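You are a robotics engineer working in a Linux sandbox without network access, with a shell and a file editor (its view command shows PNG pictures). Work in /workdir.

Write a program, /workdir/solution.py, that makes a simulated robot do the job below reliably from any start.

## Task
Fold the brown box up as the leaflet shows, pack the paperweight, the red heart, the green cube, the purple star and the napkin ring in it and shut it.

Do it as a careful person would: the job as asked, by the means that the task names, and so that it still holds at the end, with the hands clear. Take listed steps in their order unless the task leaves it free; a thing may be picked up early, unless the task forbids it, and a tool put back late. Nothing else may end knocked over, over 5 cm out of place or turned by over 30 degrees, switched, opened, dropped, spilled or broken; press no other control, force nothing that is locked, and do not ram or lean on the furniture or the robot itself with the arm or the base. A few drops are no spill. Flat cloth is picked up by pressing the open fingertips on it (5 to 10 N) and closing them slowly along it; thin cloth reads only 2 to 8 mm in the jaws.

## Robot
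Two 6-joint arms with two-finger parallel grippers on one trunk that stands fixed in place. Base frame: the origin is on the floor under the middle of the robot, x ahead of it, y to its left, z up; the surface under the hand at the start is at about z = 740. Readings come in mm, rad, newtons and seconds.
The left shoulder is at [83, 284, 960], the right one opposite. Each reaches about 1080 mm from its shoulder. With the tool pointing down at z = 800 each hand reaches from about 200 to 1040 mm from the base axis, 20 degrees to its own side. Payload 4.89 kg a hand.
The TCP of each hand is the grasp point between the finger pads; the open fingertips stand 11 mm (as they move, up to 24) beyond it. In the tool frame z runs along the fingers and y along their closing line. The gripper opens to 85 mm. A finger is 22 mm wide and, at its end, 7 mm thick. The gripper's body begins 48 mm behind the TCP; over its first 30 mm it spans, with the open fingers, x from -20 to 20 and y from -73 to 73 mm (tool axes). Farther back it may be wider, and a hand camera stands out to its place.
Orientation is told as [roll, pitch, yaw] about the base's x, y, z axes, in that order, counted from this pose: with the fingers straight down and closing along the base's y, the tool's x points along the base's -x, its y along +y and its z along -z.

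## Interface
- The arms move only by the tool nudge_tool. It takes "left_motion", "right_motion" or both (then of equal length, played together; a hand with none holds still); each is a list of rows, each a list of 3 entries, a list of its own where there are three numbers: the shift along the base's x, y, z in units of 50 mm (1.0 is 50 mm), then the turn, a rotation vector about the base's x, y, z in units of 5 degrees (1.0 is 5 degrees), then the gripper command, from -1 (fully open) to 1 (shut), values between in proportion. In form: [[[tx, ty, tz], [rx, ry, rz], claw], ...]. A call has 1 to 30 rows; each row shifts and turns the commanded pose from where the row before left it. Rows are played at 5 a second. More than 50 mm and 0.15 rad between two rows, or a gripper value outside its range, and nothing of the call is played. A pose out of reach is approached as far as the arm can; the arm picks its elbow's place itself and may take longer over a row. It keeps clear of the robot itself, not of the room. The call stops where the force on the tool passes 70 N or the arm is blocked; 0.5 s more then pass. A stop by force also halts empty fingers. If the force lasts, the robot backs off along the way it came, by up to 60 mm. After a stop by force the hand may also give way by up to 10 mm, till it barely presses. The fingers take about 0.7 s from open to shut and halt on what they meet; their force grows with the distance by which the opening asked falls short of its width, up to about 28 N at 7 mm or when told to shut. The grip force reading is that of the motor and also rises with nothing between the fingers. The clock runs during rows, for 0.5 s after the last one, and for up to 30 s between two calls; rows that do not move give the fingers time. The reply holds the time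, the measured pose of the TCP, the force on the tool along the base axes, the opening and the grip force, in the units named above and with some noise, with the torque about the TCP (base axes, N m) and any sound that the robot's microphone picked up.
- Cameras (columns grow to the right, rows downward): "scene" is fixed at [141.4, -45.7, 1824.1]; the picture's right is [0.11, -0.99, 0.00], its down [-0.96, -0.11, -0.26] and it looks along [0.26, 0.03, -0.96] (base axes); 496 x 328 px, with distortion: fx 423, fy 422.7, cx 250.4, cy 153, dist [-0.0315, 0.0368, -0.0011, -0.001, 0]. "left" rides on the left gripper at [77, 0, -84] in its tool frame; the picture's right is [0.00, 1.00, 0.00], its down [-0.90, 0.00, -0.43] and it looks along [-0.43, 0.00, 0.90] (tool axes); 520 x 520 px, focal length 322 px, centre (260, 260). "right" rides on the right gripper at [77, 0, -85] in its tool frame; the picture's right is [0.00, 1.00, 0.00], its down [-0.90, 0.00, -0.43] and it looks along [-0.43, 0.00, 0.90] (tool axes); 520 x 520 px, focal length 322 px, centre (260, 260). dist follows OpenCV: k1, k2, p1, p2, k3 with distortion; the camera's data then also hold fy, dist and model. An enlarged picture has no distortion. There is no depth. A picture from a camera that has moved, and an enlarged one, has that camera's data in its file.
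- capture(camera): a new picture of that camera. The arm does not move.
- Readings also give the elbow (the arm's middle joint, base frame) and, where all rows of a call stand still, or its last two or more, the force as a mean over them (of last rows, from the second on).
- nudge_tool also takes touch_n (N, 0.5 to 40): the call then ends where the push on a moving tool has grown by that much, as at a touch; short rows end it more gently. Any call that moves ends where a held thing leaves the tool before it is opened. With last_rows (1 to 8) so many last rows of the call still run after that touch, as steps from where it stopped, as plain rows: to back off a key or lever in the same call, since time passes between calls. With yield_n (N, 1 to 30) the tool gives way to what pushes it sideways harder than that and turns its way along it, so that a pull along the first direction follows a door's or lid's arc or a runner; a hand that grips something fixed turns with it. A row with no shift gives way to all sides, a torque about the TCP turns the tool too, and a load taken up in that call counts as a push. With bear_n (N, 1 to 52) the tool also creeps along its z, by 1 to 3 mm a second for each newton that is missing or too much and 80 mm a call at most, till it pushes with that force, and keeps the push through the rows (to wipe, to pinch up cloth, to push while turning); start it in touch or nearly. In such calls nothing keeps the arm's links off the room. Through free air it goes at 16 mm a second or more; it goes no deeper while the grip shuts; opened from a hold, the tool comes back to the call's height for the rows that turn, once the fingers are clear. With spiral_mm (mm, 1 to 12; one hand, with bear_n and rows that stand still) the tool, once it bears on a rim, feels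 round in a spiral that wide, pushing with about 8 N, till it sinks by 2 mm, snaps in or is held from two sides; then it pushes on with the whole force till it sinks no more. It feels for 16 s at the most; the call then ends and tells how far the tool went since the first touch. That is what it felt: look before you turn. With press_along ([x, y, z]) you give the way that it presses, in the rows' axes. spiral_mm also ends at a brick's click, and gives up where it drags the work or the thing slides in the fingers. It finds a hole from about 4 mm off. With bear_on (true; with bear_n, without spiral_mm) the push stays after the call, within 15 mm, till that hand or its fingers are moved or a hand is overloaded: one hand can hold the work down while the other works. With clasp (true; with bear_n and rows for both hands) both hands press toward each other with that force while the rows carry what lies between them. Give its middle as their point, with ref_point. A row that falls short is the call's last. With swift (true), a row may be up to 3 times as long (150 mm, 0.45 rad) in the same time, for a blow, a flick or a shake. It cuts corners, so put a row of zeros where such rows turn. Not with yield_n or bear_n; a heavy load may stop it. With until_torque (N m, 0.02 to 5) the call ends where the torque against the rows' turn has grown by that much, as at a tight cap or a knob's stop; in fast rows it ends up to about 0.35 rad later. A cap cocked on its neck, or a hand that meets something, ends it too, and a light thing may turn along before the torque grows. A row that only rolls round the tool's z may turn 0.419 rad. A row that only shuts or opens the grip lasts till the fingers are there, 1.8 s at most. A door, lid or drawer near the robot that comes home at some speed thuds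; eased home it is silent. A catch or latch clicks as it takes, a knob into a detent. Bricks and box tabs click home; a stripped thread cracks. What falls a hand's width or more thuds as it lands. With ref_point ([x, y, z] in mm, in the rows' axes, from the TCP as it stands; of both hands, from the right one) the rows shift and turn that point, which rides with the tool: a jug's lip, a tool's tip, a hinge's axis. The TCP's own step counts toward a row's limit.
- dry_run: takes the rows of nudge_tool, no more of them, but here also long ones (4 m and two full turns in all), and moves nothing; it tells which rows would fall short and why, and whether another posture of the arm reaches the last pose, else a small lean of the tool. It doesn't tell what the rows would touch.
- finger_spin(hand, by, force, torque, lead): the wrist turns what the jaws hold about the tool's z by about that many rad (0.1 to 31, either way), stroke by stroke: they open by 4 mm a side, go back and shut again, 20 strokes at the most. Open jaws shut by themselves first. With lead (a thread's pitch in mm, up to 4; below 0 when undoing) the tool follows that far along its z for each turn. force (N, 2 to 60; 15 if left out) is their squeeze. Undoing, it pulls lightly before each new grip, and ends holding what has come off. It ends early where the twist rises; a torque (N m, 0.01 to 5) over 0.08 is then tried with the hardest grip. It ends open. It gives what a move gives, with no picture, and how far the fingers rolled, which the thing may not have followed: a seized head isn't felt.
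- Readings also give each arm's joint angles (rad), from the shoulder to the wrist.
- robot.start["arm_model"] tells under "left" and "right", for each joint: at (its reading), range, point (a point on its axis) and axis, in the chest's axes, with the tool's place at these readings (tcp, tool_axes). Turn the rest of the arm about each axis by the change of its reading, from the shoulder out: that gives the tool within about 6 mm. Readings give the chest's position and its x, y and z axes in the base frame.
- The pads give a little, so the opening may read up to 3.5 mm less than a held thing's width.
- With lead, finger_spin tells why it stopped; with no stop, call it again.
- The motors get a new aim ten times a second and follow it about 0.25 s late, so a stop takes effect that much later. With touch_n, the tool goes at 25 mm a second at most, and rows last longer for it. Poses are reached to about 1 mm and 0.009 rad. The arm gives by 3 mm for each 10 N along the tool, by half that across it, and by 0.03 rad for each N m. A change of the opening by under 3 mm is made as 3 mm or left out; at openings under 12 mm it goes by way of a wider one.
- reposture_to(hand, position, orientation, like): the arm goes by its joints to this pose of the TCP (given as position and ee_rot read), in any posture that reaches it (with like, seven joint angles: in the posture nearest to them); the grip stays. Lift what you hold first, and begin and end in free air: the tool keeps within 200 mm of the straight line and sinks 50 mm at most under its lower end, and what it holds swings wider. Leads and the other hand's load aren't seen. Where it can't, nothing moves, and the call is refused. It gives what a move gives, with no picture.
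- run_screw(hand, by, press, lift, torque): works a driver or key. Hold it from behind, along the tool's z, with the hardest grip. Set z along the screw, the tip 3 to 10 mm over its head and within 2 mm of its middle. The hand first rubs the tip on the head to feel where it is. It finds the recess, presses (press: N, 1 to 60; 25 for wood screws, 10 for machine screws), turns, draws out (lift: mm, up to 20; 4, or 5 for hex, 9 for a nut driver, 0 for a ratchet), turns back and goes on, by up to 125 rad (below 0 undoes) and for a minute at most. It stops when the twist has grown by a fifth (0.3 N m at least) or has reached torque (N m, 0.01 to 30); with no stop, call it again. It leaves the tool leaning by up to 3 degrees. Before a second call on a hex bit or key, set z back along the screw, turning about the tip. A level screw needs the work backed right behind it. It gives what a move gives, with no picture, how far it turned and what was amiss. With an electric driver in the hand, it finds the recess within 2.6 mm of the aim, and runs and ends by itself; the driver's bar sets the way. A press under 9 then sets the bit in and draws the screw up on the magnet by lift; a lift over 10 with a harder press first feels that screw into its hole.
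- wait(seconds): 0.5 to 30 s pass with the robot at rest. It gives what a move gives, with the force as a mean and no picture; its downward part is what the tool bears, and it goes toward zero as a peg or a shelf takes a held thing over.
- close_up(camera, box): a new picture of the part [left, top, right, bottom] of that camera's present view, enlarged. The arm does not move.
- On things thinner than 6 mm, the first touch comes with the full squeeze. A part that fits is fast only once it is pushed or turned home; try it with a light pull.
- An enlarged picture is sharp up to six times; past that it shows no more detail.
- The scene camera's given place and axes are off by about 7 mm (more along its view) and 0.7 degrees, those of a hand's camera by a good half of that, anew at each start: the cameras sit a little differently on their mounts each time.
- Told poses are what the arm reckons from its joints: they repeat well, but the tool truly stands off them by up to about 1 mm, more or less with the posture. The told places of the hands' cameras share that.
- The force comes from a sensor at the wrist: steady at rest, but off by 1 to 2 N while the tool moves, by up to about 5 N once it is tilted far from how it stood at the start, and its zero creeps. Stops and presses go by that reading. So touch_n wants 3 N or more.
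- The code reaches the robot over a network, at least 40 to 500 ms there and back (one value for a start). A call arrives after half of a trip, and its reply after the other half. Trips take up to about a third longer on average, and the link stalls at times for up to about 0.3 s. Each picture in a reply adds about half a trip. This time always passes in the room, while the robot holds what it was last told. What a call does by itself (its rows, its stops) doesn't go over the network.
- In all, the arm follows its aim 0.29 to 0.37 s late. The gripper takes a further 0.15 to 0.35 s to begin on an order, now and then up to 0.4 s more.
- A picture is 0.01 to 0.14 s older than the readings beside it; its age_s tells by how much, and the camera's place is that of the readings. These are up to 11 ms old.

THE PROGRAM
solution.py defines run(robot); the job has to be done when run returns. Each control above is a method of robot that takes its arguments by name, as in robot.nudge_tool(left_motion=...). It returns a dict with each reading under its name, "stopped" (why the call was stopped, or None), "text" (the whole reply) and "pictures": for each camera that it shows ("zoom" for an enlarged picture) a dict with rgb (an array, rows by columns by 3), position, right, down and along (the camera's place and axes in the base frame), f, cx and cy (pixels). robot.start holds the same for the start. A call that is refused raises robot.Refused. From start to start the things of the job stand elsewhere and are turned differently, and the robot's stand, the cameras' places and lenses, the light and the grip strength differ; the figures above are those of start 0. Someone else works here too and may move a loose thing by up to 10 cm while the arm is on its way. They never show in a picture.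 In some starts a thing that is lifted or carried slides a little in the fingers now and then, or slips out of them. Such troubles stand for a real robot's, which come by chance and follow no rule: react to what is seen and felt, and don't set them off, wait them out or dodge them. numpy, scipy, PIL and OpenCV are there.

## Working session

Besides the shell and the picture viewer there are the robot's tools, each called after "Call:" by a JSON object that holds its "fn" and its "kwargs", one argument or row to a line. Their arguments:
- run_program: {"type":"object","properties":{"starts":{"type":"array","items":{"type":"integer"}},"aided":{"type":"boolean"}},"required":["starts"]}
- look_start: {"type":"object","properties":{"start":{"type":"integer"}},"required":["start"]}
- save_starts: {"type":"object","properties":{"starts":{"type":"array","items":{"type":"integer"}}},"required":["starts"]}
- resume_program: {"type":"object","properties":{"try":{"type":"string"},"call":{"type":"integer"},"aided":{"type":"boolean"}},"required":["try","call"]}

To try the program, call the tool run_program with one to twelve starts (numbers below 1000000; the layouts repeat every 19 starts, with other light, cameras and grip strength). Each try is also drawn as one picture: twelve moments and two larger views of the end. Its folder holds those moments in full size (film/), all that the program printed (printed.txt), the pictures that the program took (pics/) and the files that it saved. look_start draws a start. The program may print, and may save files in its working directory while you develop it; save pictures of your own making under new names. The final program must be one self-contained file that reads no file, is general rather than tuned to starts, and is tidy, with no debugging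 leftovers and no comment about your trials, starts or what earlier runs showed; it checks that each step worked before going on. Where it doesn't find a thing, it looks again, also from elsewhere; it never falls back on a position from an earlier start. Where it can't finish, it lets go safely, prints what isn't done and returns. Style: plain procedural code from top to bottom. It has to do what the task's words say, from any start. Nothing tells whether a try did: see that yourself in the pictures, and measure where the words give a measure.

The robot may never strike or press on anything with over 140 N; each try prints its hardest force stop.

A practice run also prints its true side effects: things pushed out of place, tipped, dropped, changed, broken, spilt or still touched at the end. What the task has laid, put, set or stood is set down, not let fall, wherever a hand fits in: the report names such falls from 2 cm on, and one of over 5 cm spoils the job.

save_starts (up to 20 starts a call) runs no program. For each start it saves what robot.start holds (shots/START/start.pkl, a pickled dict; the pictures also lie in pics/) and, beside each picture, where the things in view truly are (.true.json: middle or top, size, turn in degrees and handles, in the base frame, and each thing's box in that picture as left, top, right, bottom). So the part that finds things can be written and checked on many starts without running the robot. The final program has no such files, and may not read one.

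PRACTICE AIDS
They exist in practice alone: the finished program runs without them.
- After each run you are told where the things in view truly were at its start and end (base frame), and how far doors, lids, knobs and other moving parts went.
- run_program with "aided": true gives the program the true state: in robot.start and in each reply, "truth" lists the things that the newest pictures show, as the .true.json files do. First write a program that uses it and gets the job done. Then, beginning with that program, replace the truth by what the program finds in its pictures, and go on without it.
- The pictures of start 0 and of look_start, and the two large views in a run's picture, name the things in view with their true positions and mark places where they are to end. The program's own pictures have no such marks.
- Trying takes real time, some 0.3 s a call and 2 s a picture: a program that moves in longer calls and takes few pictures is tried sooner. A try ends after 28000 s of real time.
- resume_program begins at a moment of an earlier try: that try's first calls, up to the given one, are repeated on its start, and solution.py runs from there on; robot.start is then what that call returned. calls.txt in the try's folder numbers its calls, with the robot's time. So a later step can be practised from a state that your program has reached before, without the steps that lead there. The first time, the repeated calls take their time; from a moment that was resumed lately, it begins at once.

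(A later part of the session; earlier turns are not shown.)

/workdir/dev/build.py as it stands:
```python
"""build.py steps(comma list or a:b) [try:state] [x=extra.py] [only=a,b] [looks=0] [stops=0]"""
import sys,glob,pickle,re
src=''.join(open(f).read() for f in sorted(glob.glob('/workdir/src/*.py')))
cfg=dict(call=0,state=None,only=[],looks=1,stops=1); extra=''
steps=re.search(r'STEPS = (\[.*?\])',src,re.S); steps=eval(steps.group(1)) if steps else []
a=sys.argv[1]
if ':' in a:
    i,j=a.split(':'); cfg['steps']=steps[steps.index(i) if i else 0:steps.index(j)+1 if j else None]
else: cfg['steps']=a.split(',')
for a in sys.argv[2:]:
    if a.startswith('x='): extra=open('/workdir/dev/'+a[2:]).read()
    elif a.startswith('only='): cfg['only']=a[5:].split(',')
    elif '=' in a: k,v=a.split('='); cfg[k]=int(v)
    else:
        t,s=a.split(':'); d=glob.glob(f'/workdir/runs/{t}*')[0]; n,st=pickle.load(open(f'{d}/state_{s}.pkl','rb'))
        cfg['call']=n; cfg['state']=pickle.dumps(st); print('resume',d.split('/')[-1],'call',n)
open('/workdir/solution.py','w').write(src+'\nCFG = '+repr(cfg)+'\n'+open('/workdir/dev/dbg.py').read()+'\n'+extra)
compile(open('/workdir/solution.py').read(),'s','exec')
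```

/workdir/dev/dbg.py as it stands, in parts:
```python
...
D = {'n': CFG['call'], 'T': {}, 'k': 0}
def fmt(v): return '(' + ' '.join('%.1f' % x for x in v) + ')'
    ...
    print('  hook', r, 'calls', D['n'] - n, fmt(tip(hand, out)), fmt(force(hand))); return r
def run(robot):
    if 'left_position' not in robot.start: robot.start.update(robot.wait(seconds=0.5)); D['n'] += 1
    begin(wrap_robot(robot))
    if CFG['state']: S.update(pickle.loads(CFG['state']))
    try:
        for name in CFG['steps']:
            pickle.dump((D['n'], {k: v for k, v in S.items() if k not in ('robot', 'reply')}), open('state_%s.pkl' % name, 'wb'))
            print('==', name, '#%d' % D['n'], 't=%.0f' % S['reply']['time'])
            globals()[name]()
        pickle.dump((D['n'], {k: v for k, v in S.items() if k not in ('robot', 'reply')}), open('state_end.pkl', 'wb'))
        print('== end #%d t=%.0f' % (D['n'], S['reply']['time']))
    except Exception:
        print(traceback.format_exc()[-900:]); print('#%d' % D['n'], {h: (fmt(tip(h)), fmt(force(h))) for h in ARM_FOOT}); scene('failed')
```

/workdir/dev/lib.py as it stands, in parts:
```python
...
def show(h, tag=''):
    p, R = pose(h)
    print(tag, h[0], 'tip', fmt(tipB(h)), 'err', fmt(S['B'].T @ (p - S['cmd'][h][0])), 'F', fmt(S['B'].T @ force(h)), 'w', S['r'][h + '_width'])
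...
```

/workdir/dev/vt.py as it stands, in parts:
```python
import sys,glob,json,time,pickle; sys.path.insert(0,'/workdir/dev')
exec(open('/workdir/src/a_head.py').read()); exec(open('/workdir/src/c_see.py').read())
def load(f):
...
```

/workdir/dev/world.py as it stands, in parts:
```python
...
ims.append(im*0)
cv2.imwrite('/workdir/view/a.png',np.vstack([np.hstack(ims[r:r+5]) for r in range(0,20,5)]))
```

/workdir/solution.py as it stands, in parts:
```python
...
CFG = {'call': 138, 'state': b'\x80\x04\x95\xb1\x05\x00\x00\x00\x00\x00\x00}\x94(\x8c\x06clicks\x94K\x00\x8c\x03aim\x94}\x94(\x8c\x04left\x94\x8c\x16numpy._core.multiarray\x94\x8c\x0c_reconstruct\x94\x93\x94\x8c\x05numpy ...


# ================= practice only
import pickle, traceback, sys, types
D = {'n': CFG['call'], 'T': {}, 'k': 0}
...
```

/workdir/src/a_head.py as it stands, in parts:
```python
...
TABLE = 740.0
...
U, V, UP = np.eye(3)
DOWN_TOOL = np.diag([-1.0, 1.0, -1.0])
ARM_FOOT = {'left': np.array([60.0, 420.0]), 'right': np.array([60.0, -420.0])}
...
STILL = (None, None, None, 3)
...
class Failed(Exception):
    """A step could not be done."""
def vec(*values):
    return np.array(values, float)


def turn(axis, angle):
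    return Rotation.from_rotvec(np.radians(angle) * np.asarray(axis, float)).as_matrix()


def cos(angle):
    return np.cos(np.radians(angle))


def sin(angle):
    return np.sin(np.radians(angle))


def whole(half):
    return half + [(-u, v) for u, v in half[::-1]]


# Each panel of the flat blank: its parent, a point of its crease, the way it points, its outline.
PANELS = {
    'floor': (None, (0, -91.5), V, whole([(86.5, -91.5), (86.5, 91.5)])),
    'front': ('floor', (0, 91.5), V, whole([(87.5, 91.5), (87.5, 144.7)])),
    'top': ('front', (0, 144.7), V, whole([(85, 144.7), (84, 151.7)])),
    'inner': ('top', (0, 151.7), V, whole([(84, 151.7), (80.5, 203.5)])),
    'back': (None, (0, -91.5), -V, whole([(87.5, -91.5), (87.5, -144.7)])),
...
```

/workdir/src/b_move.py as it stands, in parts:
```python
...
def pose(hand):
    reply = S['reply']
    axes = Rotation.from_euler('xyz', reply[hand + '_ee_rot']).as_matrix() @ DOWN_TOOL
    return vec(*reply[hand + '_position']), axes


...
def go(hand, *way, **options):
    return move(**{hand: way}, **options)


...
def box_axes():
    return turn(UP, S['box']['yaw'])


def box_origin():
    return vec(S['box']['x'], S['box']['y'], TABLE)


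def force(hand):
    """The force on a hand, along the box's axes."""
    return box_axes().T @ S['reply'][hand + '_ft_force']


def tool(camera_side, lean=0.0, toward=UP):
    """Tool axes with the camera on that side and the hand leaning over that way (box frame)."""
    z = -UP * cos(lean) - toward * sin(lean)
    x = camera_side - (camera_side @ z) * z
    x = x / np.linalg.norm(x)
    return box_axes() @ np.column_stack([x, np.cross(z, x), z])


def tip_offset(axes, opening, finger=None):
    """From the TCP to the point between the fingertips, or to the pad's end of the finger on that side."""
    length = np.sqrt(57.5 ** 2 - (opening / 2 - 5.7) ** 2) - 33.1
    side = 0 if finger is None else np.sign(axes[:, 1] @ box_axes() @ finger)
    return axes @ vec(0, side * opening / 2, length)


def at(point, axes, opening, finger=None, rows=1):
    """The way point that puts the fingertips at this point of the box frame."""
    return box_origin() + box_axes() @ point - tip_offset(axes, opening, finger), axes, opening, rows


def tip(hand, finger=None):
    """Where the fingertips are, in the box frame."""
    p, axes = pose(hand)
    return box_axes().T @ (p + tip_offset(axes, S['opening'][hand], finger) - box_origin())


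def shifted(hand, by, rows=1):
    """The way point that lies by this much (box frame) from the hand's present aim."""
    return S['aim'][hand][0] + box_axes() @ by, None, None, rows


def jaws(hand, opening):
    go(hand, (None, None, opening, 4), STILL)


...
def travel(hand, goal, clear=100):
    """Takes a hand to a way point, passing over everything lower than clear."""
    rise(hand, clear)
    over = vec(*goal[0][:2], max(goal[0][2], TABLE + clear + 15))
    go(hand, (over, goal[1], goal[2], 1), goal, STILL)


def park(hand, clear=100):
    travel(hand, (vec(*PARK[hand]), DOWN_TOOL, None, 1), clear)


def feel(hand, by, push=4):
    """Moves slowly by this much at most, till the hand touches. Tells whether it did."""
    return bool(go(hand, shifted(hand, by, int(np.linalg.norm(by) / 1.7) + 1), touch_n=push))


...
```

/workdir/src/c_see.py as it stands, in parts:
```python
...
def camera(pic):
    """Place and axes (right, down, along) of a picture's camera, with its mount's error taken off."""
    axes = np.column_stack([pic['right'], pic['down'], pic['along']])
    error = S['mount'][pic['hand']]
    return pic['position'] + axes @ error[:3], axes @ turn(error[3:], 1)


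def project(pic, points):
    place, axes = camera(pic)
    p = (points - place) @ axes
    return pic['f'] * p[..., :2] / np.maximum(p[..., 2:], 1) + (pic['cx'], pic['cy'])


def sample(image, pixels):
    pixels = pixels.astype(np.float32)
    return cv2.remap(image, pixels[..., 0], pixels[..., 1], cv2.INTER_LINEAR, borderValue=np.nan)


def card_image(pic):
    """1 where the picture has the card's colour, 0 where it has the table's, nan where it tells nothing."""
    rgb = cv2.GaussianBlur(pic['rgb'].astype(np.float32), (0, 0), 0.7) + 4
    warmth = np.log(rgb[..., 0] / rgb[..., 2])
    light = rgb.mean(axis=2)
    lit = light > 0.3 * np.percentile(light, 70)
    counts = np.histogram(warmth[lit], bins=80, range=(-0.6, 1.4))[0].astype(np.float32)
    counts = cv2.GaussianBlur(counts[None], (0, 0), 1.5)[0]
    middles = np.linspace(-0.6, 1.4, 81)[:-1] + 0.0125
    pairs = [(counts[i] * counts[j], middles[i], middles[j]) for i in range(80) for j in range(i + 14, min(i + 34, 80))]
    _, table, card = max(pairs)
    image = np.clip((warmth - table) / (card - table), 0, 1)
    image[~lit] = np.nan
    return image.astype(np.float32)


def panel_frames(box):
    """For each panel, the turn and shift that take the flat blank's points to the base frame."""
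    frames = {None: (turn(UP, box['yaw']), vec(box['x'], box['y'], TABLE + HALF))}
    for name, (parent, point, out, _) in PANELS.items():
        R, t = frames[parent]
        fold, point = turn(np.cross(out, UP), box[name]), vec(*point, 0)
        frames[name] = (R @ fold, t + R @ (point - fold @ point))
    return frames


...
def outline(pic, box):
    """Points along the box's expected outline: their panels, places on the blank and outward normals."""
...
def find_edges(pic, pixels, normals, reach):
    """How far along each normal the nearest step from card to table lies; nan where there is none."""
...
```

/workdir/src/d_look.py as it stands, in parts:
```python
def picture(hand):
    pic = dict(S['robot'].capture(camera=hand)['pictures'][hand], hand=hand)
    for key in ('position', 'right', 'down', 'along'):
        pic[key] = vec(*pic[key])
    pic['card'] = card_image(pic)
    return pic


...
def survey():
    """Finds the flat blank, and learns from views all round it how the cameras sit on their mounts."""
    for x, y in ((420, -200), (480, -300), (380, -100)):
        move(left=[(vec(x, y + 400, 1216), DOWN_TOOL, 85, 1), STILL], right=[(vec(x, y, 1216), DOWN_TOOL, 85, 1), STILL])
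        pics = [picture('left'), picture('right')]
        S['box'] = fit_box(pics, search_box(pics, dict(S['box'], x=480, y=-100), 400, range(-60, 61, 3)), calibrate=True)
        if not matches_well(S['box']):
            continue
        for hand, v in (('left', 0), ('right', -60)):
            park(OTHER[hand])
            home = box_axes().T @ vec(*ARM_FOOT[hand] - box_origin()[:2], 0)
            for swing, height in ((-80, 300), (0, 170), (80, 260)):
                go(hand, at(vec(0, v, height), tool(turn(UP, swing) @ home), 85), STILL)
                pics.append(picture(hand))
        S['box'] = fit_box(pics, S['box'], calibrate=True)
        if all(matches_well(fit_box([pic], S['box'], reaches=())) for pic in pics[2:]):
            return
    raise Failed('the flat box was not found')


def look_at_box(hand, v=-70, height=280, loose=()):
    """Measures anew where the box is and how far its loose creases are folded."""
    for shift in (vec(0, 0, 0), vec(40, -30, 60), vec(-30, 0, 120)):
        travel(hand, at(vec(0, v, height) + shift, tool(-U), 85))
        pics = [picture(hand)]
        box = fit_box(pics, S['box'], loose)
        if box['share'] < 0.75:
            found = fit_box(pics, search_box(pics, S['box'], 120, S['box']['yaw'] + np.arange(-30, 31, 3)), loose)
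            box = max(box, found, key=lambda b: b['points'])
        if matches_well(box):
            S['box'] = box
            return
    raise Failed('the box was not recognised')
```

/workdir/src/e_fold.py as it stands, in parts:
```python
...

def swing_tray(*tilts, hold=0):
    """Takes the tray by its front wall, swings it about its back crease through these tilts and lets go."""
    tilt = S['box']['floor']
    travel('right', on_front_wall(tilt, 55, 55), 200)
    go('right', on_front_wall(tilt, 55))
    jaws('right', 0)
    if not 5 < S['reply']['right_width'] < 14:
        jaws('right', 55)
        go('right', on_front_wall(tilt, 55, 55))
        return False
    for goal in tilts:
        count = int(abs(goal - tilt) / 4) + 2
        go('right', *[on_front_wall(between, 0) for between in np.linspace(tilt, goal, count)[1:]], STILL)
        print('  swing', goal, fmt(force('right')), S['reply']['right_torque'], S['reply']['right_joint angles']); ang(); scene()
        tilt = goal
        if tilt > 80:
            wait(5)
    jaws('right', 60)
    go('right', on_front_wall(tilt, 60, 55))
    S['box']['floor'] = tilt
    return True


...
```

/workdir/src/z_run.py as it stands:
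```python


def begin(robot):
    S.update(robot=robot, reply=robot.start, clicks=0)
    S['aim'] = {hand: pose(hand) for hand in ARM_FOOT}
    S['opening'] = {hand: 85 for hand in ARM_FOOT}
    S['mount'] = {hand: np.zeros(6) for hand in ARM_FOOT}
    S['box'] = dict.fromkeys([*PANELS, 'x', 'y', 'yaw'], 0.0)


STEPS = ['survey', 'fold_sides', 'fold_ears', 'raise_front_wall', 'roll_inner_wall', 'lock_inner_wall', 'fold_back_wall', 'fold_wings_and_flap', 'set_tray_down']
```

```bash
cd /workdir; python3 - <<'E'
import re
p='src/c_see.py'; s=open(p).read()
old=s[s.index('def card_image(pic):'):s.index('def panel_frames')]
new='''def warmth_of(pic):
    """The logarithm of red over blue at each pixel, nan where it is too dark to tell."""
    rgb = cv2.GaussianBlur(pic['rgb'].astype(np.float32), (0, 0), 0.7) + 4
    light = rgb.mean(axis=2)
    return np.where(light > 0.3 * np.percentile(light, 70), np.log(rgb[..., 0] / rgb[..., 2]), np.nan)


def tones_of(pic):
    """The warmth of the table, the warmth of the card and the table's colour, in a picture full of both."""
    warmth = warmth_of(pic)
    counts = np.histogram(warmth, bins=80, range=(-0.6, 1.4))[0].astype(np.float32)
    counts = cv2.GaussianBlur(counts[None], (0, 0), 1.5)[0]
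    middles = np.linspace(-0.6, 1.4, 81)[:-1] + 0.0125
    _, table, card = max((counts[i] * counts[j], middles[i], middles[j])
                         for i in range(80) for j in range(i + 14, min(i + 34, 80)))
    return vec(table, card, *np.median(pic['rgb'][np.abs(warmth - table) < 0.05], axis=0))


def card_image(pic):
    """1 where the picture has the card's colour, 0 where it has the table's, nan where it tells nothing."""
    table, card = S['tones'].get(pic['hand'], tones_of(pic))[:2]
    return np.clip((warmth_of(pic) - table) / (card - table), 0, 1).astype(np.float32)


'''
s=s.replace(old,new)
s=s.replace('''def sample(image''','''def unproject(pic, pixels, z):
    """The points at height z that these pixels show."""
    place, axes = camera(pic)
    rays = np.column_stack([(pixels - (pic['cx'], pic['cy'])) / pic['f'], np.ones(len(pixels))]) @ axes.T
    return place + rays * (z - place[2]) / np.minimum(rays[:, 2:], -0.05)


def sample(image''')
s=s.replace("table, card = S['tones'].get(pic['hand'], tones_of(pic))[:2]","table, card = (S['tones'][pic['hand']] if S['tones'] else tones_of(pic))[:2]")
open(p,'w').write(s)
p='src/d_look.py'; s=open(p).read()
s=s.replace('''for pic in pics[2:]):
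            return
''','''for pic in pics[2:]):
            S['tones'] = {hand: np.median([tones_of(pic) for pic in pics[2:] if pic['hand'] == hand], axis=0) for hand in ARM_FOOT}
            return
''')
open(p,'w').write(s)
p='src/z_run.py'; s=open(p).read()
s=s.replace("clicks=0)","clicks=0, tones={}, places={}, packed={})").replace("'set_tray_down']","'set_tray_down', 'pack_things', 'shut_lid']")
open(p,'w').write(s)
p='src/e_fold.py'; s=open(p).read()
s=s.replace("def swing_tray(*tilts, hold=0):","def swing_tray(*tilts):")
s=re.sub(r"        print\('  swing'.*\n","",s)
open(p,'w').write(s)
p='src/b_move.py'; s=open(p).read()
s=s.replace('''def force(hand):''','''def in_box_frame(points):
    return (points - box_origin()) @ box_axes()


def force(hand):''')
s=s.replace("return box_axes().T @ (p + tip_offset(axes, S['opening'][hand], finger) - box_origin())","return in_box_frame(p + tip_offset(axes, S['opening'][hand], finger))")
s=s.replace('''def feel(hand, by, push=4):
    """Moves slowly by this much at most, till the hand touches. Tells whether it did."""
    return bool(go(hand, shifted(hand, by, int(np.linalg.norm(by) / 1.7) + 1), touch_n=push))''','''def feel(hand, by, push=4, **options):
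    """Moves slowly by this much at most, till the hand touches. Returns why it stopped, or None."""
    return go(hand, shifted(hand, by, int(np.linalg.norm(by) / 1.7) + 1), touch_n=push, **options)''')
open(p,'w').write(s)
p='src/a_head.py'; s=open(p).read()
s=s.replace('''S = {} ''','''# The things to pack: hue, height, and the area that a band round them would enclose.
THINGS = {'paperweight': (220, 19, 1560), 'red heart': (357, 18, 1500), 'green cube': (140, 28, 780),
          'purple star': (269, 18, 1750), 'napkin ring': (185, 22, 1590)}
# Places in the box that the gripper can get at, each with the side on which its camera then is.
SLOTS = [((0, 42), V), ((0, -54), V), ((0, -6), V), ((49, -6), -U), ((-49, -6), -U),
         ((20, 42), V), ((-20, 42), V), ((20, -54), V), ((-20, -54), V), ((49, 15), -U), ((-49, 15), -U),
         ((49, -25), -U), ((-49, -25), -U)]

S = {} ''')
open(p,'w').write(s)
E
cat > src/f_pack.py <<'E'


# ---------------------------------------------------------------- packing

def sight(pic, name):
    """Where the picture shows a thing: its middle, the points that it covers and how much of it that is."""
    hue, height, area = THINGS[name]
    grey = S['tones'][pic['hand']][2:]
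    rgb = cv2.GaussianBlur(pic['rgb'].astype(np.float32), (0, 0), 0.8) * grey.mean() / grey
    hsv = cv2.cvtColor(np.float32(rgb / 255), cv2.COLOR_RGB2HSV)
    mask = (np.abs((hsv[..., 0] - hue + 180) % 360 - 180) < 17) & (hsv[..., 1] > 0.33) & (hsv[..., 2] > 0.07)
    mask = cv2.morphologyEx(np.uint8(mask), cv2.MORPH_OPEN, np.ones((2, 2)))
    mask = cv2.morphologyEx(mask, cv2.MORPH_CLOSE, np.ones((5, 5)))
    blobs = []
    for contour in cv2.findContours(mask, cv2.RETR_EXTERNAL, cv2.CHAIN_APPROX_NONE)[0]:
        hull = unproject(pic, cv2.convexHull(contour)[:, 0], TABLE + 5 + height / 2)
        size = cv2.contourArea(np.float32(hull[:, :2])) / area
        if 0.15 < size < 3:
            blobs.append((abs(np.log(size / 1.3)), (hull.min(axis=0) + hull.max(axis=0)) / 2, contour))
    if not blobs:
        return None
    _, middle, contour = min(blobs, key=lambda blob: blob[0])
    filled = cv2.drawContours(np.zeros(mask.shape, np.float32), [contour], 0, 1, -1)
    span = np.arange(-45, 45, 0.5)
    grid = np.stack([*np.meshgrid(middle[0] + span, middle[1] + span), np.full((len(span),) * 2, TABLE)], axis=-1)
    bottom, top = (sample(filled, project(pic, grid + UP * z)) > 0.5 for z in (6, 6 + height))
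    points = grid[bottom & top]
    if len(points) < 100:
        return {'middle': vec(*middle[:2], TABLE), 'points': vec(*middle[:2], TABLE)[None], 'share': 0}
    share = cv2.contourArea(cv2.convexHull(np.float32(points[:, :2]))) / area
    return {'middle': points.mean(axis=0), 'points': points, 'share': share}


def scan_for(name):
    """Looks over the table from high up till this thing shows, and notes where the others are too."""
    for x, y in ((420, 200), (540, 260), (400, 0), (380, 380), (450, -220)):
        travel('left', (vec(x, y, 1216), DOWN_TOOL, 85, 1))
        pic = picture('left')
        seen = {other: sight(pic, other) for other in THINGS}
        S['places'].update({other: found['middle'] for other, found in seen.items() if found})
        if seen[name]:
            return
    raise Failed(f'the {name} was not found')


def inspect(name):
    """Looks at a thing from close by, and from other sides where glare or the like hides part of it."""
    sights = []
    if name not in S['places']:
        scan_for(name)
    for side, height in ((150, 110), (80, 110), (220, 110), (150, 210), (100, 85), (190, 85)):
        travel('left', at(in_box_frame(S['places'][name]) + UP * height, tool(turn(UP, side) @ U), 85), 80)
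        seen = sight(picture('left'), name)
        if seen:
            centred = np.linalg.norm(seen['middle'] - S['places'][name]) < 40
            S['places'][name] = seen['middle']
            sights.append(seen)
            if centred and 0.86 < seen['share'] < 1.25:
                return seen
        elif side != 150 and not sights:
            scan_for(name)
    if not sights:
        raise Failed(f'the {name} was not recognised')
    return min(sights, key=lambda seen: abs(seen['share'] - 1))


def room(middle, closing, width, obstacles):
    """How far the two fingers, at this opening, stay from the nearest of these (point, radius) pairs."""
    fingers = [middle + sign * closing * (width / 2 + 5) for sign in (-1, 1)]
    return min([np.inf] + [np.linalg.norm((finger - point)[:2]) - radius - 12 for finger in fingers for point, radius in obstacles])


def choose_grip(name, seen):
    """The narrowest grip on a thing that leaves the fingers room: its middle, camera side and width."""
    middle = in_box_frame(seen['middle'])
    points = in_box_frame(seen['points']) - middle
    obstacles = [(in_box_frame(place), 27) for other, place in S['places'].items() if other != name]
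    obstacles += [(vec(u, v, 0), 45) for u in np.linspace(-65, 65, 7) for v in np.linspace(-70, 70, 7)]
    grips = []
    for angle in range(60, 240, 2):
        side = turn(UP, angle) @ U
        closing = np.cross(UP, side)
        between = (points @ closing)[np.abs(points @ side) <= 11]
        if len(between):
            centre, width = middle + closing * (between.max() + between.min()) / 2, np.ptp(between)
            cost = width + abs(angle - 150) / 50 - 3 * min(room(centre, closing, width + 20, obstacles), 0)
            grips.append((cost, centre, side, width))
    if not grips or seen['share'] < 0.6:
        return middle, turn(UP, 150) @ U, 60
    return min(grips, key=lambda grip: grip[0])[1:]


def pick_up(name, seen):
    """Grips a thing low down and lifts it a little. Tells whether it is in the jaws."""
    centre, side, width = choose_grip(name, seen)
    axes, opening = tool(side), min(width + 20, 85)
    travel('left', at(centre + UP * 50, axes, opening), 50)
    again = sight(picture('left'), name)
    if not again or np.linalg.norm(again['middle'] - seen['middle']) > (5 if again['share'] > 0.86 else 25):
        return False
    if go('left', at(centre + UP * 13, axes, opening, rows=8), touch_n=5) or not feel('left', -UP * 16):
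        return False
    growth = np.linalg.norm(tip_offset(axes, width) - tip_offset(axes, opening))
    go('left', shifted('left', UP * (growth + 2), 2), STILL)
    go('left', (None, None, max(width - 12, 0), 6), STILL)
    jaws('left', 0)
    if S['reply']['left_width'] < 15:
        jaws('left', opening)
        return False
    return True


def choose_slot(name, width):
    """The first slot that has room for the thing and the fingers, or else the one with the most."""
    obstacles = [(point, 0) for points in S['packed'].values() for point in points]
    radius = np.sqrt(THINGS[name][2] / np.pi) * 1.1

    def spare(slot):
        middle, closing = vec(*slot[0], 0), np.cross(UP, slot[1])
        return min([0, room(middle, closing, width + 8, obstacles)] + [np.linalg.norm(middle - point) - radius for point, _ in obstacles])

    return max(SLOTS, key=spare)


def set_in_box(name):
    """Carries the held thing over the front wall and lowers it till it rests. Tells whether it stayed held."""
    width = S['reply']['left_width']
    place, side = choose_slot(name, width)
    axes = tool(side)

    def over(u, v, height, rows=1):
        return at(vec(u, v, height), axes, width)[0], axes, None, rows

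    lift = UP * (80 - tip('left')[2])
    way = [shifted('left', UP * 10, 3), shifted('left', lift, 4), over(*place, 80, 16), STILL]
    stop = go('left', *way, carrying=True) or go('left', over(*place, 14, 14), touch_n=4, carrying=True) or feel('left', -UP * 22, carrying=True)
    S['places'][name] = vec(*pose('left')[0][:2], TABLE)
    held = S['reply']['left_width'] > 15
    if held and tip('left')[2] > 34:
        ...
    jaws('left', min(width + 9, 85))


def pack(name):
    for _ in range(7):
        seen = inspect(name)
        u, v, _ = in_box_frame(seen['middle'])
        if abs(u) < 78 and -84 < v < 74:
            S['packed'][name] = in_box_frame(seen['points'][::20])
            return
        if pick_up(name, seen):
            set_in_box(name)
            look_at_box('left', 20, 240)
    raise Failed(f'the {name} could not be packed')


def pack_things():
    park('right', 220)
    for name in THINGS:
        pack(name)
E
```

```text
(no output)
```

```bash
cd /workdir; python3 - <<'E'
p='src/f_pack.py'; s=open(p).read()
old=s[s.index('def set_in_box'):s.index('def pack(name)')]
new='''def holding():
    return S['opening']['left'] == 0 and S['reply']['left_width'] > 15


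def set_in_box(name):
    """Carries the held thing over the front wall, lowers it till it rests and lets go."""
    width = S['reply']['left_width']
    place, side = choose_slot(name, width)

    def over_slot(height, rows):
        return at(vec(*place, height), tool(side), width)[0], tool(side), None, rows

    for _ in range(5):
        lift = max(80 - tip('left')[2], 10)
        stop = go('left', shifted('left', UP * 10, 3), shifted('left', UP * lift, 4), over_slot(80, 14), STILL, carrying=True)
        if not stop and holding():
            go('left', over_slot(14, 14), touch_n=4, carrying=True)
            stop = holding() and feel('left', -UP * 22, carrying=True)
        S['places'][name] = vec(*pose('left')[0][:2], TABLE)
        if not holding():
            return
        if stop and 'left the tool' not in stop:
            if tip('left')[2] < 34:
                jaws('left', min(width + 10, 85))
                return
            look_at_box('left', 20, 200, opening=0)
    raise Failed(f'the {name} could not be lowered into the box')


'''
s=s.replace(old,new)
open(p,'w').write(s)
p='src/d_look.py'; s=open(p).read()
s=s.replace("height=280, loose=()):","height=280, loose=(), opening=85):").replace("+ shift, tool(-U), 85))","+ shift, tool(-U), opening))")
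open(p,'w').write(s)
p='dev/dbg.py'; s=open(p).read()
s=s.replace("def run(robot):",'''_sight = sight
def sight(pic, name):
    r = _sight(pic, name)
    if pic['position'][2] < 1250:
        t = D['T'].get(name)
        if CFG['looks']: print('  sight', name[-5:], 'none' if r is None else '%s %.2f' % (fmt(r['middle'][:2] - (t['centre'][:2] if t else 0)), r['share']))
        im = pic['rgb'][..., ::-1].copy(); c = project(pic, r['middle'] if r else S['places'][name]); c = np.clip(c, 80, 440).astype(int)
        im = cv2.resize(im[c[1] - 80:c[1] + 80, c[0] - 80:c[0] + 80], None, fx=2, fy=2)
        if r:
            m = np.zeros((320, 320), np.uint8); q = np.clip(np.int32((project(pic, r['points'] + UP * (6 + THINGS[name][1])) - c + 80) * 2), 0, 319); m[q[:, 1], q[:, 0]] = 1
            cv2.drawContours(im, cv2.findContours(cv2.morphologyEx(m, cv2.MORPH_CLOSE, np.ones((5, 5))), 0, 1)[0], -1, (0, 255, 255), 1)
            cv2.putText(im, '%.2f' % r['share'], (4, 20), 0, 0.7, (0, 0, 0), 2)
        D['s'] = D.get('s', 0) + 1; cv2.imwrite('sight_%03d.png' % D['s'], im)
    return r
_grip = choose_grip
def choose_grip(name, seen):
    r = _grip(name, seen); D['grip'] = r; return r
_set = set_in_box
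def set_in_box(name):
    w = S['reply']['left_width']; n = D['n']
    try: _set(name)
    finally: print('  %s planned %.1f got %.1f calls %d..%d tip %s' % (name, D['grip'][2], w, n, D['n'], fmt(tip('left'))))
def run(robot):''')
s=s.replace("    if CFG['state']: S.update(pickle.loads(CFG['state']))\n","    if CFG['state']: S.update(pickle.loads(CFG['state']))\n")
open(p,'w').write(s)
E
cat > dev/x1.py <<'E'
def tones():
    S['box'] = dict(S['box'])
    t = {}
    park('right', 220)
    for hand in ('left',):
        travel(hand, at(vec(0, -20, 300), tool(-U), 85), 220)
        t[hand] = tones_of(picture(hand))
    park('left'); look_at_box('right', -20, 300); t['right'] = tones_of(D['pic'])
    S['tones'] = t; print(t)
E
python3 dev/build.py tones,pack_things 038:end x=x1.py only=zzz
```

```text
resume 038_start17 call 245
```

Call:
{"fn": "resume_program", "kwargs": {
  "try": "038_start17",
  "call": 245,
  "aided": true
}}

```text
start 17: the program ran to its end; ended at 986 s after 169 calls; force stops 0; side effects: none; picture: runs/039_start17/film.png
truly, at the start (base frame, mm): brown box middle [374.0, -252.0, 741.0], turned -159.0 degrees; paperweight middle [609.0, 160.0, 757.0], turned 75.0 degrees; brown box inside top [375.0, -253.0, 743.0], turned -159.0 degrees; red heart middle [547.0, 98.0, 757.0], turned 86.0 degrees; green cube middle [524.0, 183.0, 762.0], turned 97.0 degrees; purple star middle [459.0, 120.0, 757.0], turned 108.0 degrees; napkin ring middle [439.0, 206.0, 759.0], turned 119.0 degrees; box leaflet middle [706.0, -248.0, 873.0], turned -90.0 degrees; small carrying board middle [514.0, 146.0, 744.0], turned 75.0 degrees; brown box left back ear middle [521.0, -322.0, 741.0], turned to 0.0 degrees (shut 90.0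, open 0.0); brown box left lid wing middle [553.0, -436.0, 741.0], turned to 0.0 degrees (shut 90.0, open 0.0); brown box left side middle [480.0, -212.0, 741.0], turned to 0.0 degrees (shut 90.0, open 0.0); teal t-shirt middle [657.0, 418.0, 786.0], its own corners (two of the hem, then the upper outer ends) [[662.0, 446.0, 786.0], [564.0, 408.0, 741.0], [640.0, 445.0, 741.0], [730.0, 299.0, 741.0]], the middle of its top edge [645.0, 390.0, 747.0], 12% lying open; brown box back wall middle [416.0, -363.0, 741.0], turned to -0.0 degrees (shut 90.0, open 0.0); brown box lid middle [455.0, -468.0, 741.0], turned to 0.0 degrees (shut 90.0, open 0.0); brown box left front ear middle [439.0, -102.0, 741.0], turned to -0.0 degrees (shut 90.0, open 0.0)
truly, at the end (base frame, mm): brown box middle [453.0, -263.0, 741.0], turned -177.0 degrees; paperweight middle [449.0, -218.0, 752.0], turned -27.0 degrees; brown box inside top [453.0, -265.0, 743.0], turned -177.0 degrees; red heart middle [460.0, -318.0, 752.0], turned 49.0 degrees; green cube middle [452.0, -271.0, 757.0], turned 93.0 degrees; purple star middle [500.0, -266.0, 752.0], turned -177.0 degrees; napkin ring middle [402.0, -271.0, 754.0], turned 138.0 degrees; brown box right side middle [366.0, -268.0, 768.0], turned to 89.0 degrees (shut 90.0, open 0.0); brown box right back ear middle [399.0, -354.0, 769.0], turned to 91.0 degrees (shut 90.0, open 0.0); brown box right front ear middle [391.0, -178.0, 769.0], turned to 89.6 degrees (shut 90.0, open 0.0); brown box wall top middle [449.0, -175.0, 795.0], turned to 84.4 degrees (shut 90.0, open 0.0); brown box inner wall middle [449.0, -179.0, 769.0], turned to 94.8 degrees (shut 90.0, open 0.0); brown box front wall middle [449.0, -172.0, 768.0], turned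 to 89.5 degrees (shut 90.0, open 0.0); brown box back wall middle [458.0, -377.0, 756.0], turned to 33.4 degrees (shut 90.0, open 0.0); brown box left back ear middle [515.0, -348.0, 769.0], turned to 91.2 degrees (shut 90.0, open 0.0); brown box left side middle [540.0, -259.0, 768.0], turned to 89.0 degrees (shut 90.0, open 0.0)
truly, parts that move: brown box left back ear turns from 90 (shut) to 0 (open) degrees: 0 at the start, 0 to 92.8 on the way, 91.2 at the end; brown box left lid wing turns from 90 (shut) to 0 (open) degrees: 0 at the start, 0 to 156.4 on the way, 91.6 at the end; brown box left side turns from 90 (shut) to 0 (open) degrees: 0 at the start, 0 to 89.2 on the way, 89 at the end; brown box back wall turns from 90 (shut) to 0 (open) degrees: -0 at the start, -0.7 to 90.5 on the way, 33.4 at the end; brown box lid turns from 90 (shut) to 0 (open) degrees: 0 at the start, -1.4 to 0.5 on the way, -1.4 at the end; brown box left front ear turns from 90 (shut) to 0 (open) degrees: -0 at the start, -0 to 89.6 on the way, 89.6 at the end; brown box wall top turns from 90 (shut) to 0 (open) degrees: 43 at the start, 43 to 89.9 on the way, 84.4 at the end; brown box inner wall turns from 90 (shut) to 0 (open) degrees: 122.9 at the start, 90.6 to 123.1 on the way, 94.8 at the end
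== tones #245 t=601
  look 1 r 451.9 -262.5 2.6 q 0.85/159 | true 453 -263 3 t0 
{'left': array([1.250e-02, 4.375e-01, 1.690e+02, 1.700e+02, 1.710e+02]), 'right': array([1.250e-02, 4.875e-01, 1.430e+02, 1.420e+02, 1.420e+02])}
== pack_things #251 t=617
  sight eight (2.5 -1.7) 0.88
  sight eight (2.0 1.4) 0.89
  paperweight planned 39.1 got 42.5 calls 263..267 tip (-1.2 41.7 7.2)
  look 2 l 451.6 -263.3 2.8 q 0.88/182 | true 453 -263 3 t0 
  sight eight (1.9 -0.7) 0.77
  sight eight (0.6 -3.4) 0.76
  sight eight (-0.4 2.0) 0.78
  sight eight (1.6 -0.2) 0.82
  sight eight (1.0 -3.2) 0.74
  sight eight (0.6 1.5) 0.75
  sight heart (-1.5 -0.6) 0.94
  sight heart (-1.6 -1.9) 0.95
  red heart planned 42.8 got 43.6 calls 291..295 tip (-0.1 -54.6 7.5)
  look 3 l 451.7 -263.2 2.8 q 0.89/187 | true 453 -263 3 t0 
  sight heart (-1.8 2.3) 0.86
  sight  cube (4.9 -2.0) 0.54
  sight  cube (0.1 -7.5) 0.55
  sight  cube (1.9 4.4) 0.51
  sight  cube (4.2 -0.9) 0.58
  sight  cube (1.6 -7.8) 0.53
  sight  cube (2.3 2.0) 0.74
  sight  cube (1.8 -9.1) 0.47
  green cube planned 24.5 got 28.1 calls 319..323 tip (-0.8 -5.4 6.7)
  look 4 l 451.5 -263.1 2.8 q 0.86/181 | true 453 -263 3 t0 
  sight  cube (3.0 -0.9) 0.46
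  sight  cube (0.3 -5.0) 0.53
  sight  cube (0.1 2.8) 0.44
  sight  cube (2.0 -0.4) 0.59
  sight  cube (0.0 -5.3) 0.48
  sight  cube (2.6 1.0) 0.44
  sight  star (6.2 -0.2) 0.65
  sight  star (2.2 -5.0) 0.59
  sight  star (3.4 3.8) 0.68
  sight  star (8.3 3.2) 0.54
  sight  star (4.5 -5.1) 0.60
  sight  star (5.1 2.6) 0.76
  sight  star (5.2 -5.2) 0.58
  purple star planned 38.4 got 46.8 calls 357..361 tip (47.8 -6.2 8.7)
  look 5 l 451.6 -263.1 2.7 q 0.88/180 | true 453 -263 3 t0 
  sight  star (2.2 2.1) 0.60
  sight  star (0.2 -0.9) 0.62
  sight  star (-0.3 3.8) 0.61
  sight  star (1.8 2.7) 0.66
  sight  star (0.9 -0.2) 0.59
  sight  star (1.7 3.3) 0.60
  sight  ring (-1.0 -1.8) 0.61
  sight  ring (-18.7 -0.1) 0.04
  sight  ring (-2.2 -2.7) 0.57
  sight  ring (2.6 15.9) 0.23
  sight  ring (-10.7 -5.9) 0.51
  sight  ring (1.8 0.7) 0.87
  sight  ring (-5.4 1.0) 0.62
  napkin ring planned 41.3 got 43.6 calls 395..399 tip (-48.7 -5.6 8.1)
  look 6 l 451.8 -263.0 2.8 q 0.88/182 | true 453 -263 3 t0 
  sight  ring (0.4 5.6) 0.44
  sight  ring (-3.5 -1.3) 0.45
  sight  ring (4.7 -7.9) 0.55
  sight  ring (-10.1 -13.0) 0.51
  sight  ring (-9.6 -1.0) 0.49
  sight  ring (-0.9 1.1) 0.41
== end #414 t=986
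```

```bash
cd /workdir; cat > dev/sights.py <<'E'
import sys,glob,cv2,numpy as np
ims=[]
for t in sys.argv[1].split(','):
    for d in glob.glob('/workdir/runs/%s*'%t):
        fs=sorted(glob.glob(d+'/sight_*.png'))
        if len(sys.argv)>2: fs=[fs[i-1] for i in eval(sys.argv[2]) if i<=len(fs)]
        ims+=[cv2.resize(cv2.imread(f),(176,176),interpolation=cv2.INTER_AREA) for f in fs]
nc=8
while len(ims)%nc: ims.append(ims[0]*0)
cv2.imwrite('/workdir/view/s.png',np.vstack([np.hstack(ims[i:i+nc]) for i in range(0,len(ims),nc)]))
E
python3 dev/sights.py 039 "[1,2,3,4,9,10,11,12,13,14,15,17,19,20,25,26,27,30,32,33,38,39,41,43,44,45,46,47,48,49]"
```

```text
(no output)
```

View /workdir/view/s.png

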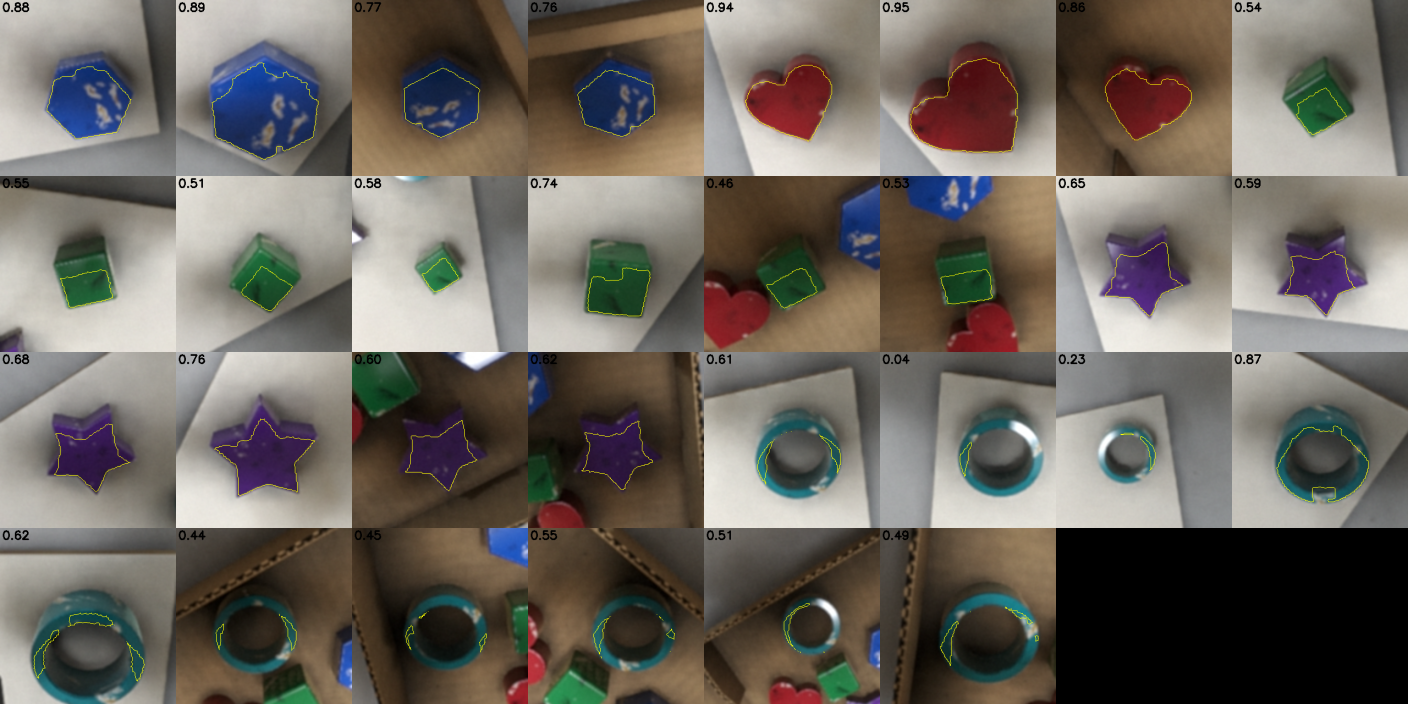

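```bash
cd /workdir; python3 - <<'E'
p='src/a_head.py'; s=open(p).read()
old=s[s.index('# The things to pack'):s.index('S = {} ')]
s=s.replace(old,'')
s=s.replace('''# Each panel of the flat blank''','''def star(corners, outer, inner):
    return [(r * cos(i * 180 / corners), r * sin(i * 180 / corners)) for i, r in enumerate([outer, inner] * corners)]


# Each thing to pack: its hue, its height and its outline.
THINGS = {
    'paperweight': (220, 19, star(3, 24.3, 24.3)),
    'red heart': (357, 18, whole([(0, -25)] + [(10 + 14 * cos(a), 5 + 14 * sin(a)) for a in range(-45, 136, 15)])),
    'green cube': (140, 28, star(2, 19.8, 19.8)),
    'purple star': (269, 18, star(5, 27, 13.5)),
    'napkin ring': (185, 22, star(12, 22.5, 22.5)),
}
# Places in the box that the gripper can get at, each with the side on which its camera then is.
SLOTS = [((0, 42), V), ((0, -54), V), ((0, -6), V), ((49, -6), -U), ((-49, -6), -U)]
SLOTS += [((u, v), V) for u in (-20, 20) for v in (42, -54)] + [((u, v), -U) for u in (-49, 49) for v in (15, -25)]

# Each panel of the flat blank''')
open(p,'w').write(s)
p='src/f_pack.py'; s=open(p).read()
old=s[s.index('def sight'):s.index('def scan_for')]
new='''def colour_mask(pic, hue):
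    grey = S['tones'][pic['hand']][2:]
    rgb = cv2.GaussianBlur(pic['rgb'].astype(np.float32), (0, 0), 0.8) * grey.mean() / grey
    hsv = cv2.cvtColor(np.float32(rgb / 255), cv2.COLOR_RGB2HSV)
    return np.float32((np.abs((hsv[..., 0] - hue + 180) % 360 - 180) < 17) & (hsv[..., 1] > 0.33) & (hsv[..., 2] > 0.07))


def level_grid(middle, half, cell):
    span = np.arange(-half, half + 1) * cell
    return middle + np.stack([*np.meshgrid(span, span), np.zeros((len(span),) * 2)], axis=-1)


def match_outline(pic, mask, name, near):
    """Lays a thing's outline over its colour near this point of its top. Its glossy sides count for less."""
    _, height, corners = THINGS[name]
    half = 50
    grid = level_grid(near, half + 25, 1)
    seen = np.nan_to_num(sample(mask, project(pic, grid)))
    eye = camera(pic)[0] - near
    foot = eye[:2] * height / (eye[2] + height)
    best = (-np.inf,)
    for angle in range(0, 360, 4):
        shape = np.array(corners) @ turn(UP, angle)[:2, :2].T + half
        layers = [cv2.fillPoly(np.zeros((2 * half + 1,) * 2, np.float32), [np.int32((shape + f * foot) * 16)], 1, shift=4)
                  for f in np.linspace(0, 1, 5)]
        top, body = layers[0], np.max(layers, axis=0)
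        band, rim = top - cv2.erode(top, np.ones((7, 7))), cv2.dilate(body, np.ones((13, 13))) - body
        _, score, _, (i, j) = cv2.minMaxLoc(cv2.matchTemplate(seen, 0.6 * band + 0.4 * body - rim, cv2.TM_CCORR))
        if score > best[0]:
            best = (score, np.s_[j:j + 2 * half + 1, i:i + 2 * half + 1], top, band, rim)
    _, window, top, band, rim = best
    points = grid[window][top > 0] * (1, 1, 0) + UP * TABLE
    share = seen[window][band > 0].mean() - seen[window][rim > 0].mean()
    return {'middle': points.mean(axis=0), 'points': points, 'share': share}


def sight(pic, name):
    """Where the picture shows a thing: its middle, the points it covers and what share of its outline shows."""
    hue, height, _ = THINGS[name]
    mask = colour_mask(pic, hue)
    grid = level_grid(vec(*pic['position'][:2], TABLE + 6 + height), 300, 2)
    seen = np.uint8(sample(mask, project(pic, grid)) > 0.5)
    count, labels, stats, _ = cv2.connectedComponentsWithStats(cv2.dilate(seen, np.ones((7, 7))))
    blobs = [grid[(labels == i) & (seen > 0)] for i in range(1, count) if 12 < stats[i, 2:4].max() < 50]
    blobs = [blob for blob in sorted(blobs, key=len)[-3:] if len(blob) > 25]
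    sights = [match_outline(pic, mask, name, (blob.min(axis=0) + blob.max(axis=0)) / 2) for blob in blobs]
    return max(sights, key=lambda found: found['share'], default=None)


'''
s=s.replace(old,new)
open(p,'w').write(s)
E
cat > dev/vt.py <<'E'
import sys,glob,json,time,pickle; sys.path.insert(0,'/workdir/dev')
for f in sorted(glob.glob('/workdir/src/*.py')): exec(open(f).read())
S['tones']={}; S['mount']={'left':np.zeros(6),'right':np.zeros(6)}
def load(f):
    d={k:(np.array(v) if isinstance(v,list) else v) for k,v in json.load(open(f[:-4]+'.json')).items()}
    d['rgb']=cv2.imread(f)[...,::-1].copy(); d['hand']='left' if 'left' in f else 'right'; d['card']=card_image(d); return d
def draw(pic,box,k=False):
    im=pic['rgb'][...,::-1].copy()
    if k: im=cv2.cvtColor(np.uint8(np.nan_to_num(pic['card']*175+80)),cv2.COLOR_GRAY2BGR)
    _,_,px,n=outline(pic,box)
    if len(px):
        sh=find_edges(pic,px,n,3)
        for p,s in zip(px,sh): cv2.circle(im,(int(p[0]*16),int(p[1]*16)),14,(0,255,0) if abs(s)<1.5 else (0,0,255),-1,cv2.LINE_AA,4)
    return im
def crop(pic,name,r):
    im = pic['rgb'][..., ::-1].copy(); c = project(pic, r['middle']+UP*20); c = np.clip(c, 70, 450).astype(int)
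    im = cv2.resize(im[c[1] - 70:c[1] + 70, c[0] - 70:c[0] + 70], None, fx=2, fy=2)
    m = np.zeros((280, 280), np.uint8); q = np.clip(np.int32((project(pic, r['points'] + UP * (6 + THINGS[name][1])) - c + 70) * 2), 0, 279); m[q[:, 1], q[:, 0]] = 1
    cv2.drawContours(im, cv2.findContours(cv2.morphologyEx(m, cv2.MORPH_CLOSE, np.ones((7, 7))), 0, 1)[0], -1, (0, 255, 255), 1)
    cv2.putText(im, '%.2f' % r['share'], (4, 24), 0, 0.9, (0, 0, 0), 2); return im
def flat(x=450,y=-150,yaw=0): return dict({k:0.0 for k in PANELS},x=x,y=y,yaw=yaw)
def sheet(ims,nc=4,size=400,f='/workdir/view/a.png'):
    ims=[cv2.resize(i,(size,size*i.shape[0]//i.shape[1]),interpolation=cv2.INTER_AREA) for i in ims]
    while len(ims)%nc: ims.append(ims[0]*0)
    cv2.imwrite(f,np.vstack([np.hstack(ims[i:i+nc]) for i in range(0,len(ims),nc)]))
def state(t,s): S.update(pickle.load(open(glob.glob(f'/workdir/runs/{t}*')[0]+f'/state_{s}.pkl','rb'))[1])
E
cat > /tmp/t.py <<'E'
exec(open('/workdir/dev/vt.py').read())
state('039','end')
T0={'paperweight':(609,160),'red heart':(547,98),'green cube':(524,183),'purple star':(459,120),'napkin ring':(439,206)}
T1={'paperweight':(449,-218),'red heart':(460,-318),'green cube':(452,-271),'purple star':(500,-266),'napkin ring':(402,-271)}
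ims=[]
for f in sorted(glob.glob('/workdir/runs/039_start17/pics/*left.png')):
    p=load(f)
    if p['position'][2]>1000 : continue
    c=unproject(p,np.array([[260,290.]]),760)[0]
    T=T0 if c[1]>0 else T1
    n=min(T,key=lambda n:np.linalg.norm(c[:2]-T[n])); t=time.time(); r=sight(p,n)
    if r is None: print(n,'none'); continue
    print(n[-5:],np.round(r['middle'][:2]-T[n],1),'%.2f'%r['share'],end='; '); ims.append(crop(p,n,r))
print(time.time()-t)
sheet(ims[::2],8,176)
E
python3 /tmp/t.py
```

```text
eight [ 0.5 -0.7] 0.82; eight [ 0.3 -0.1] 0.84; purple star none
green cube none
eight [-2.4 -1. ] 0.67; eight [ 0.8 -0.1] 0.58; eight [-2.2 -0.6] 0.61; heart [-3.3 -1. ] 0.89; heart [-2.6 -1.1] 0.93; heart [-4.   2.7] 0.82;  cube [ 1. -1.] 0.63;  cube [-0.8 -3.2] 0.60;  cube [-1.6 -0.3] 0.77;  cube [ 0.1 -2.2] 0.64;  cube [-0.8 -0.6] 0.78;  cube [ 0.1 -1.9] 0.70; purple star none
heart [-2.4  3.8] 0.86; purple star none
 cube [-1.6 -0.6] 0.54;  cube [-0.4 -0.2] 0.46;  star [ 3.5 -0.1] 0.82;  star [ 2.3 -2.2] 0.81;  star [1.9 1.6] 0.89;  star [ 3.7 -2.6] 0.81;  star [3.  1.5] 0.90;  star [ 3.8 -2.2] 0.84;  star [-0.7  2.6] 0.77;  star [-0.7  2. ] 0.79;  star [-2.2  2.6] 0.79;  star [-0.4  2.5] 0.78;  star [-2.2  2. ] 0.80;  ring [ 1.  -0.3] 0.81;  ring [-0.5 -2.1] 0.67;  ring [-0.6 -0.2] 0.81;  ring [ 0.8 -2.2] 0.86;  ring [ 0.4 -0.1] 0.84;  ring [ 0.6 -1. ] 0.86;  cube [-0.6  0.8] 0.64;  ring [-0.3  0.8] 0.71;  ring [-2.4 -0.1] 0.67;  ring [-1.4 -0.4] 0.70;  ring [-2.1  0.8] 0.65; 0.11014008522033691
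```

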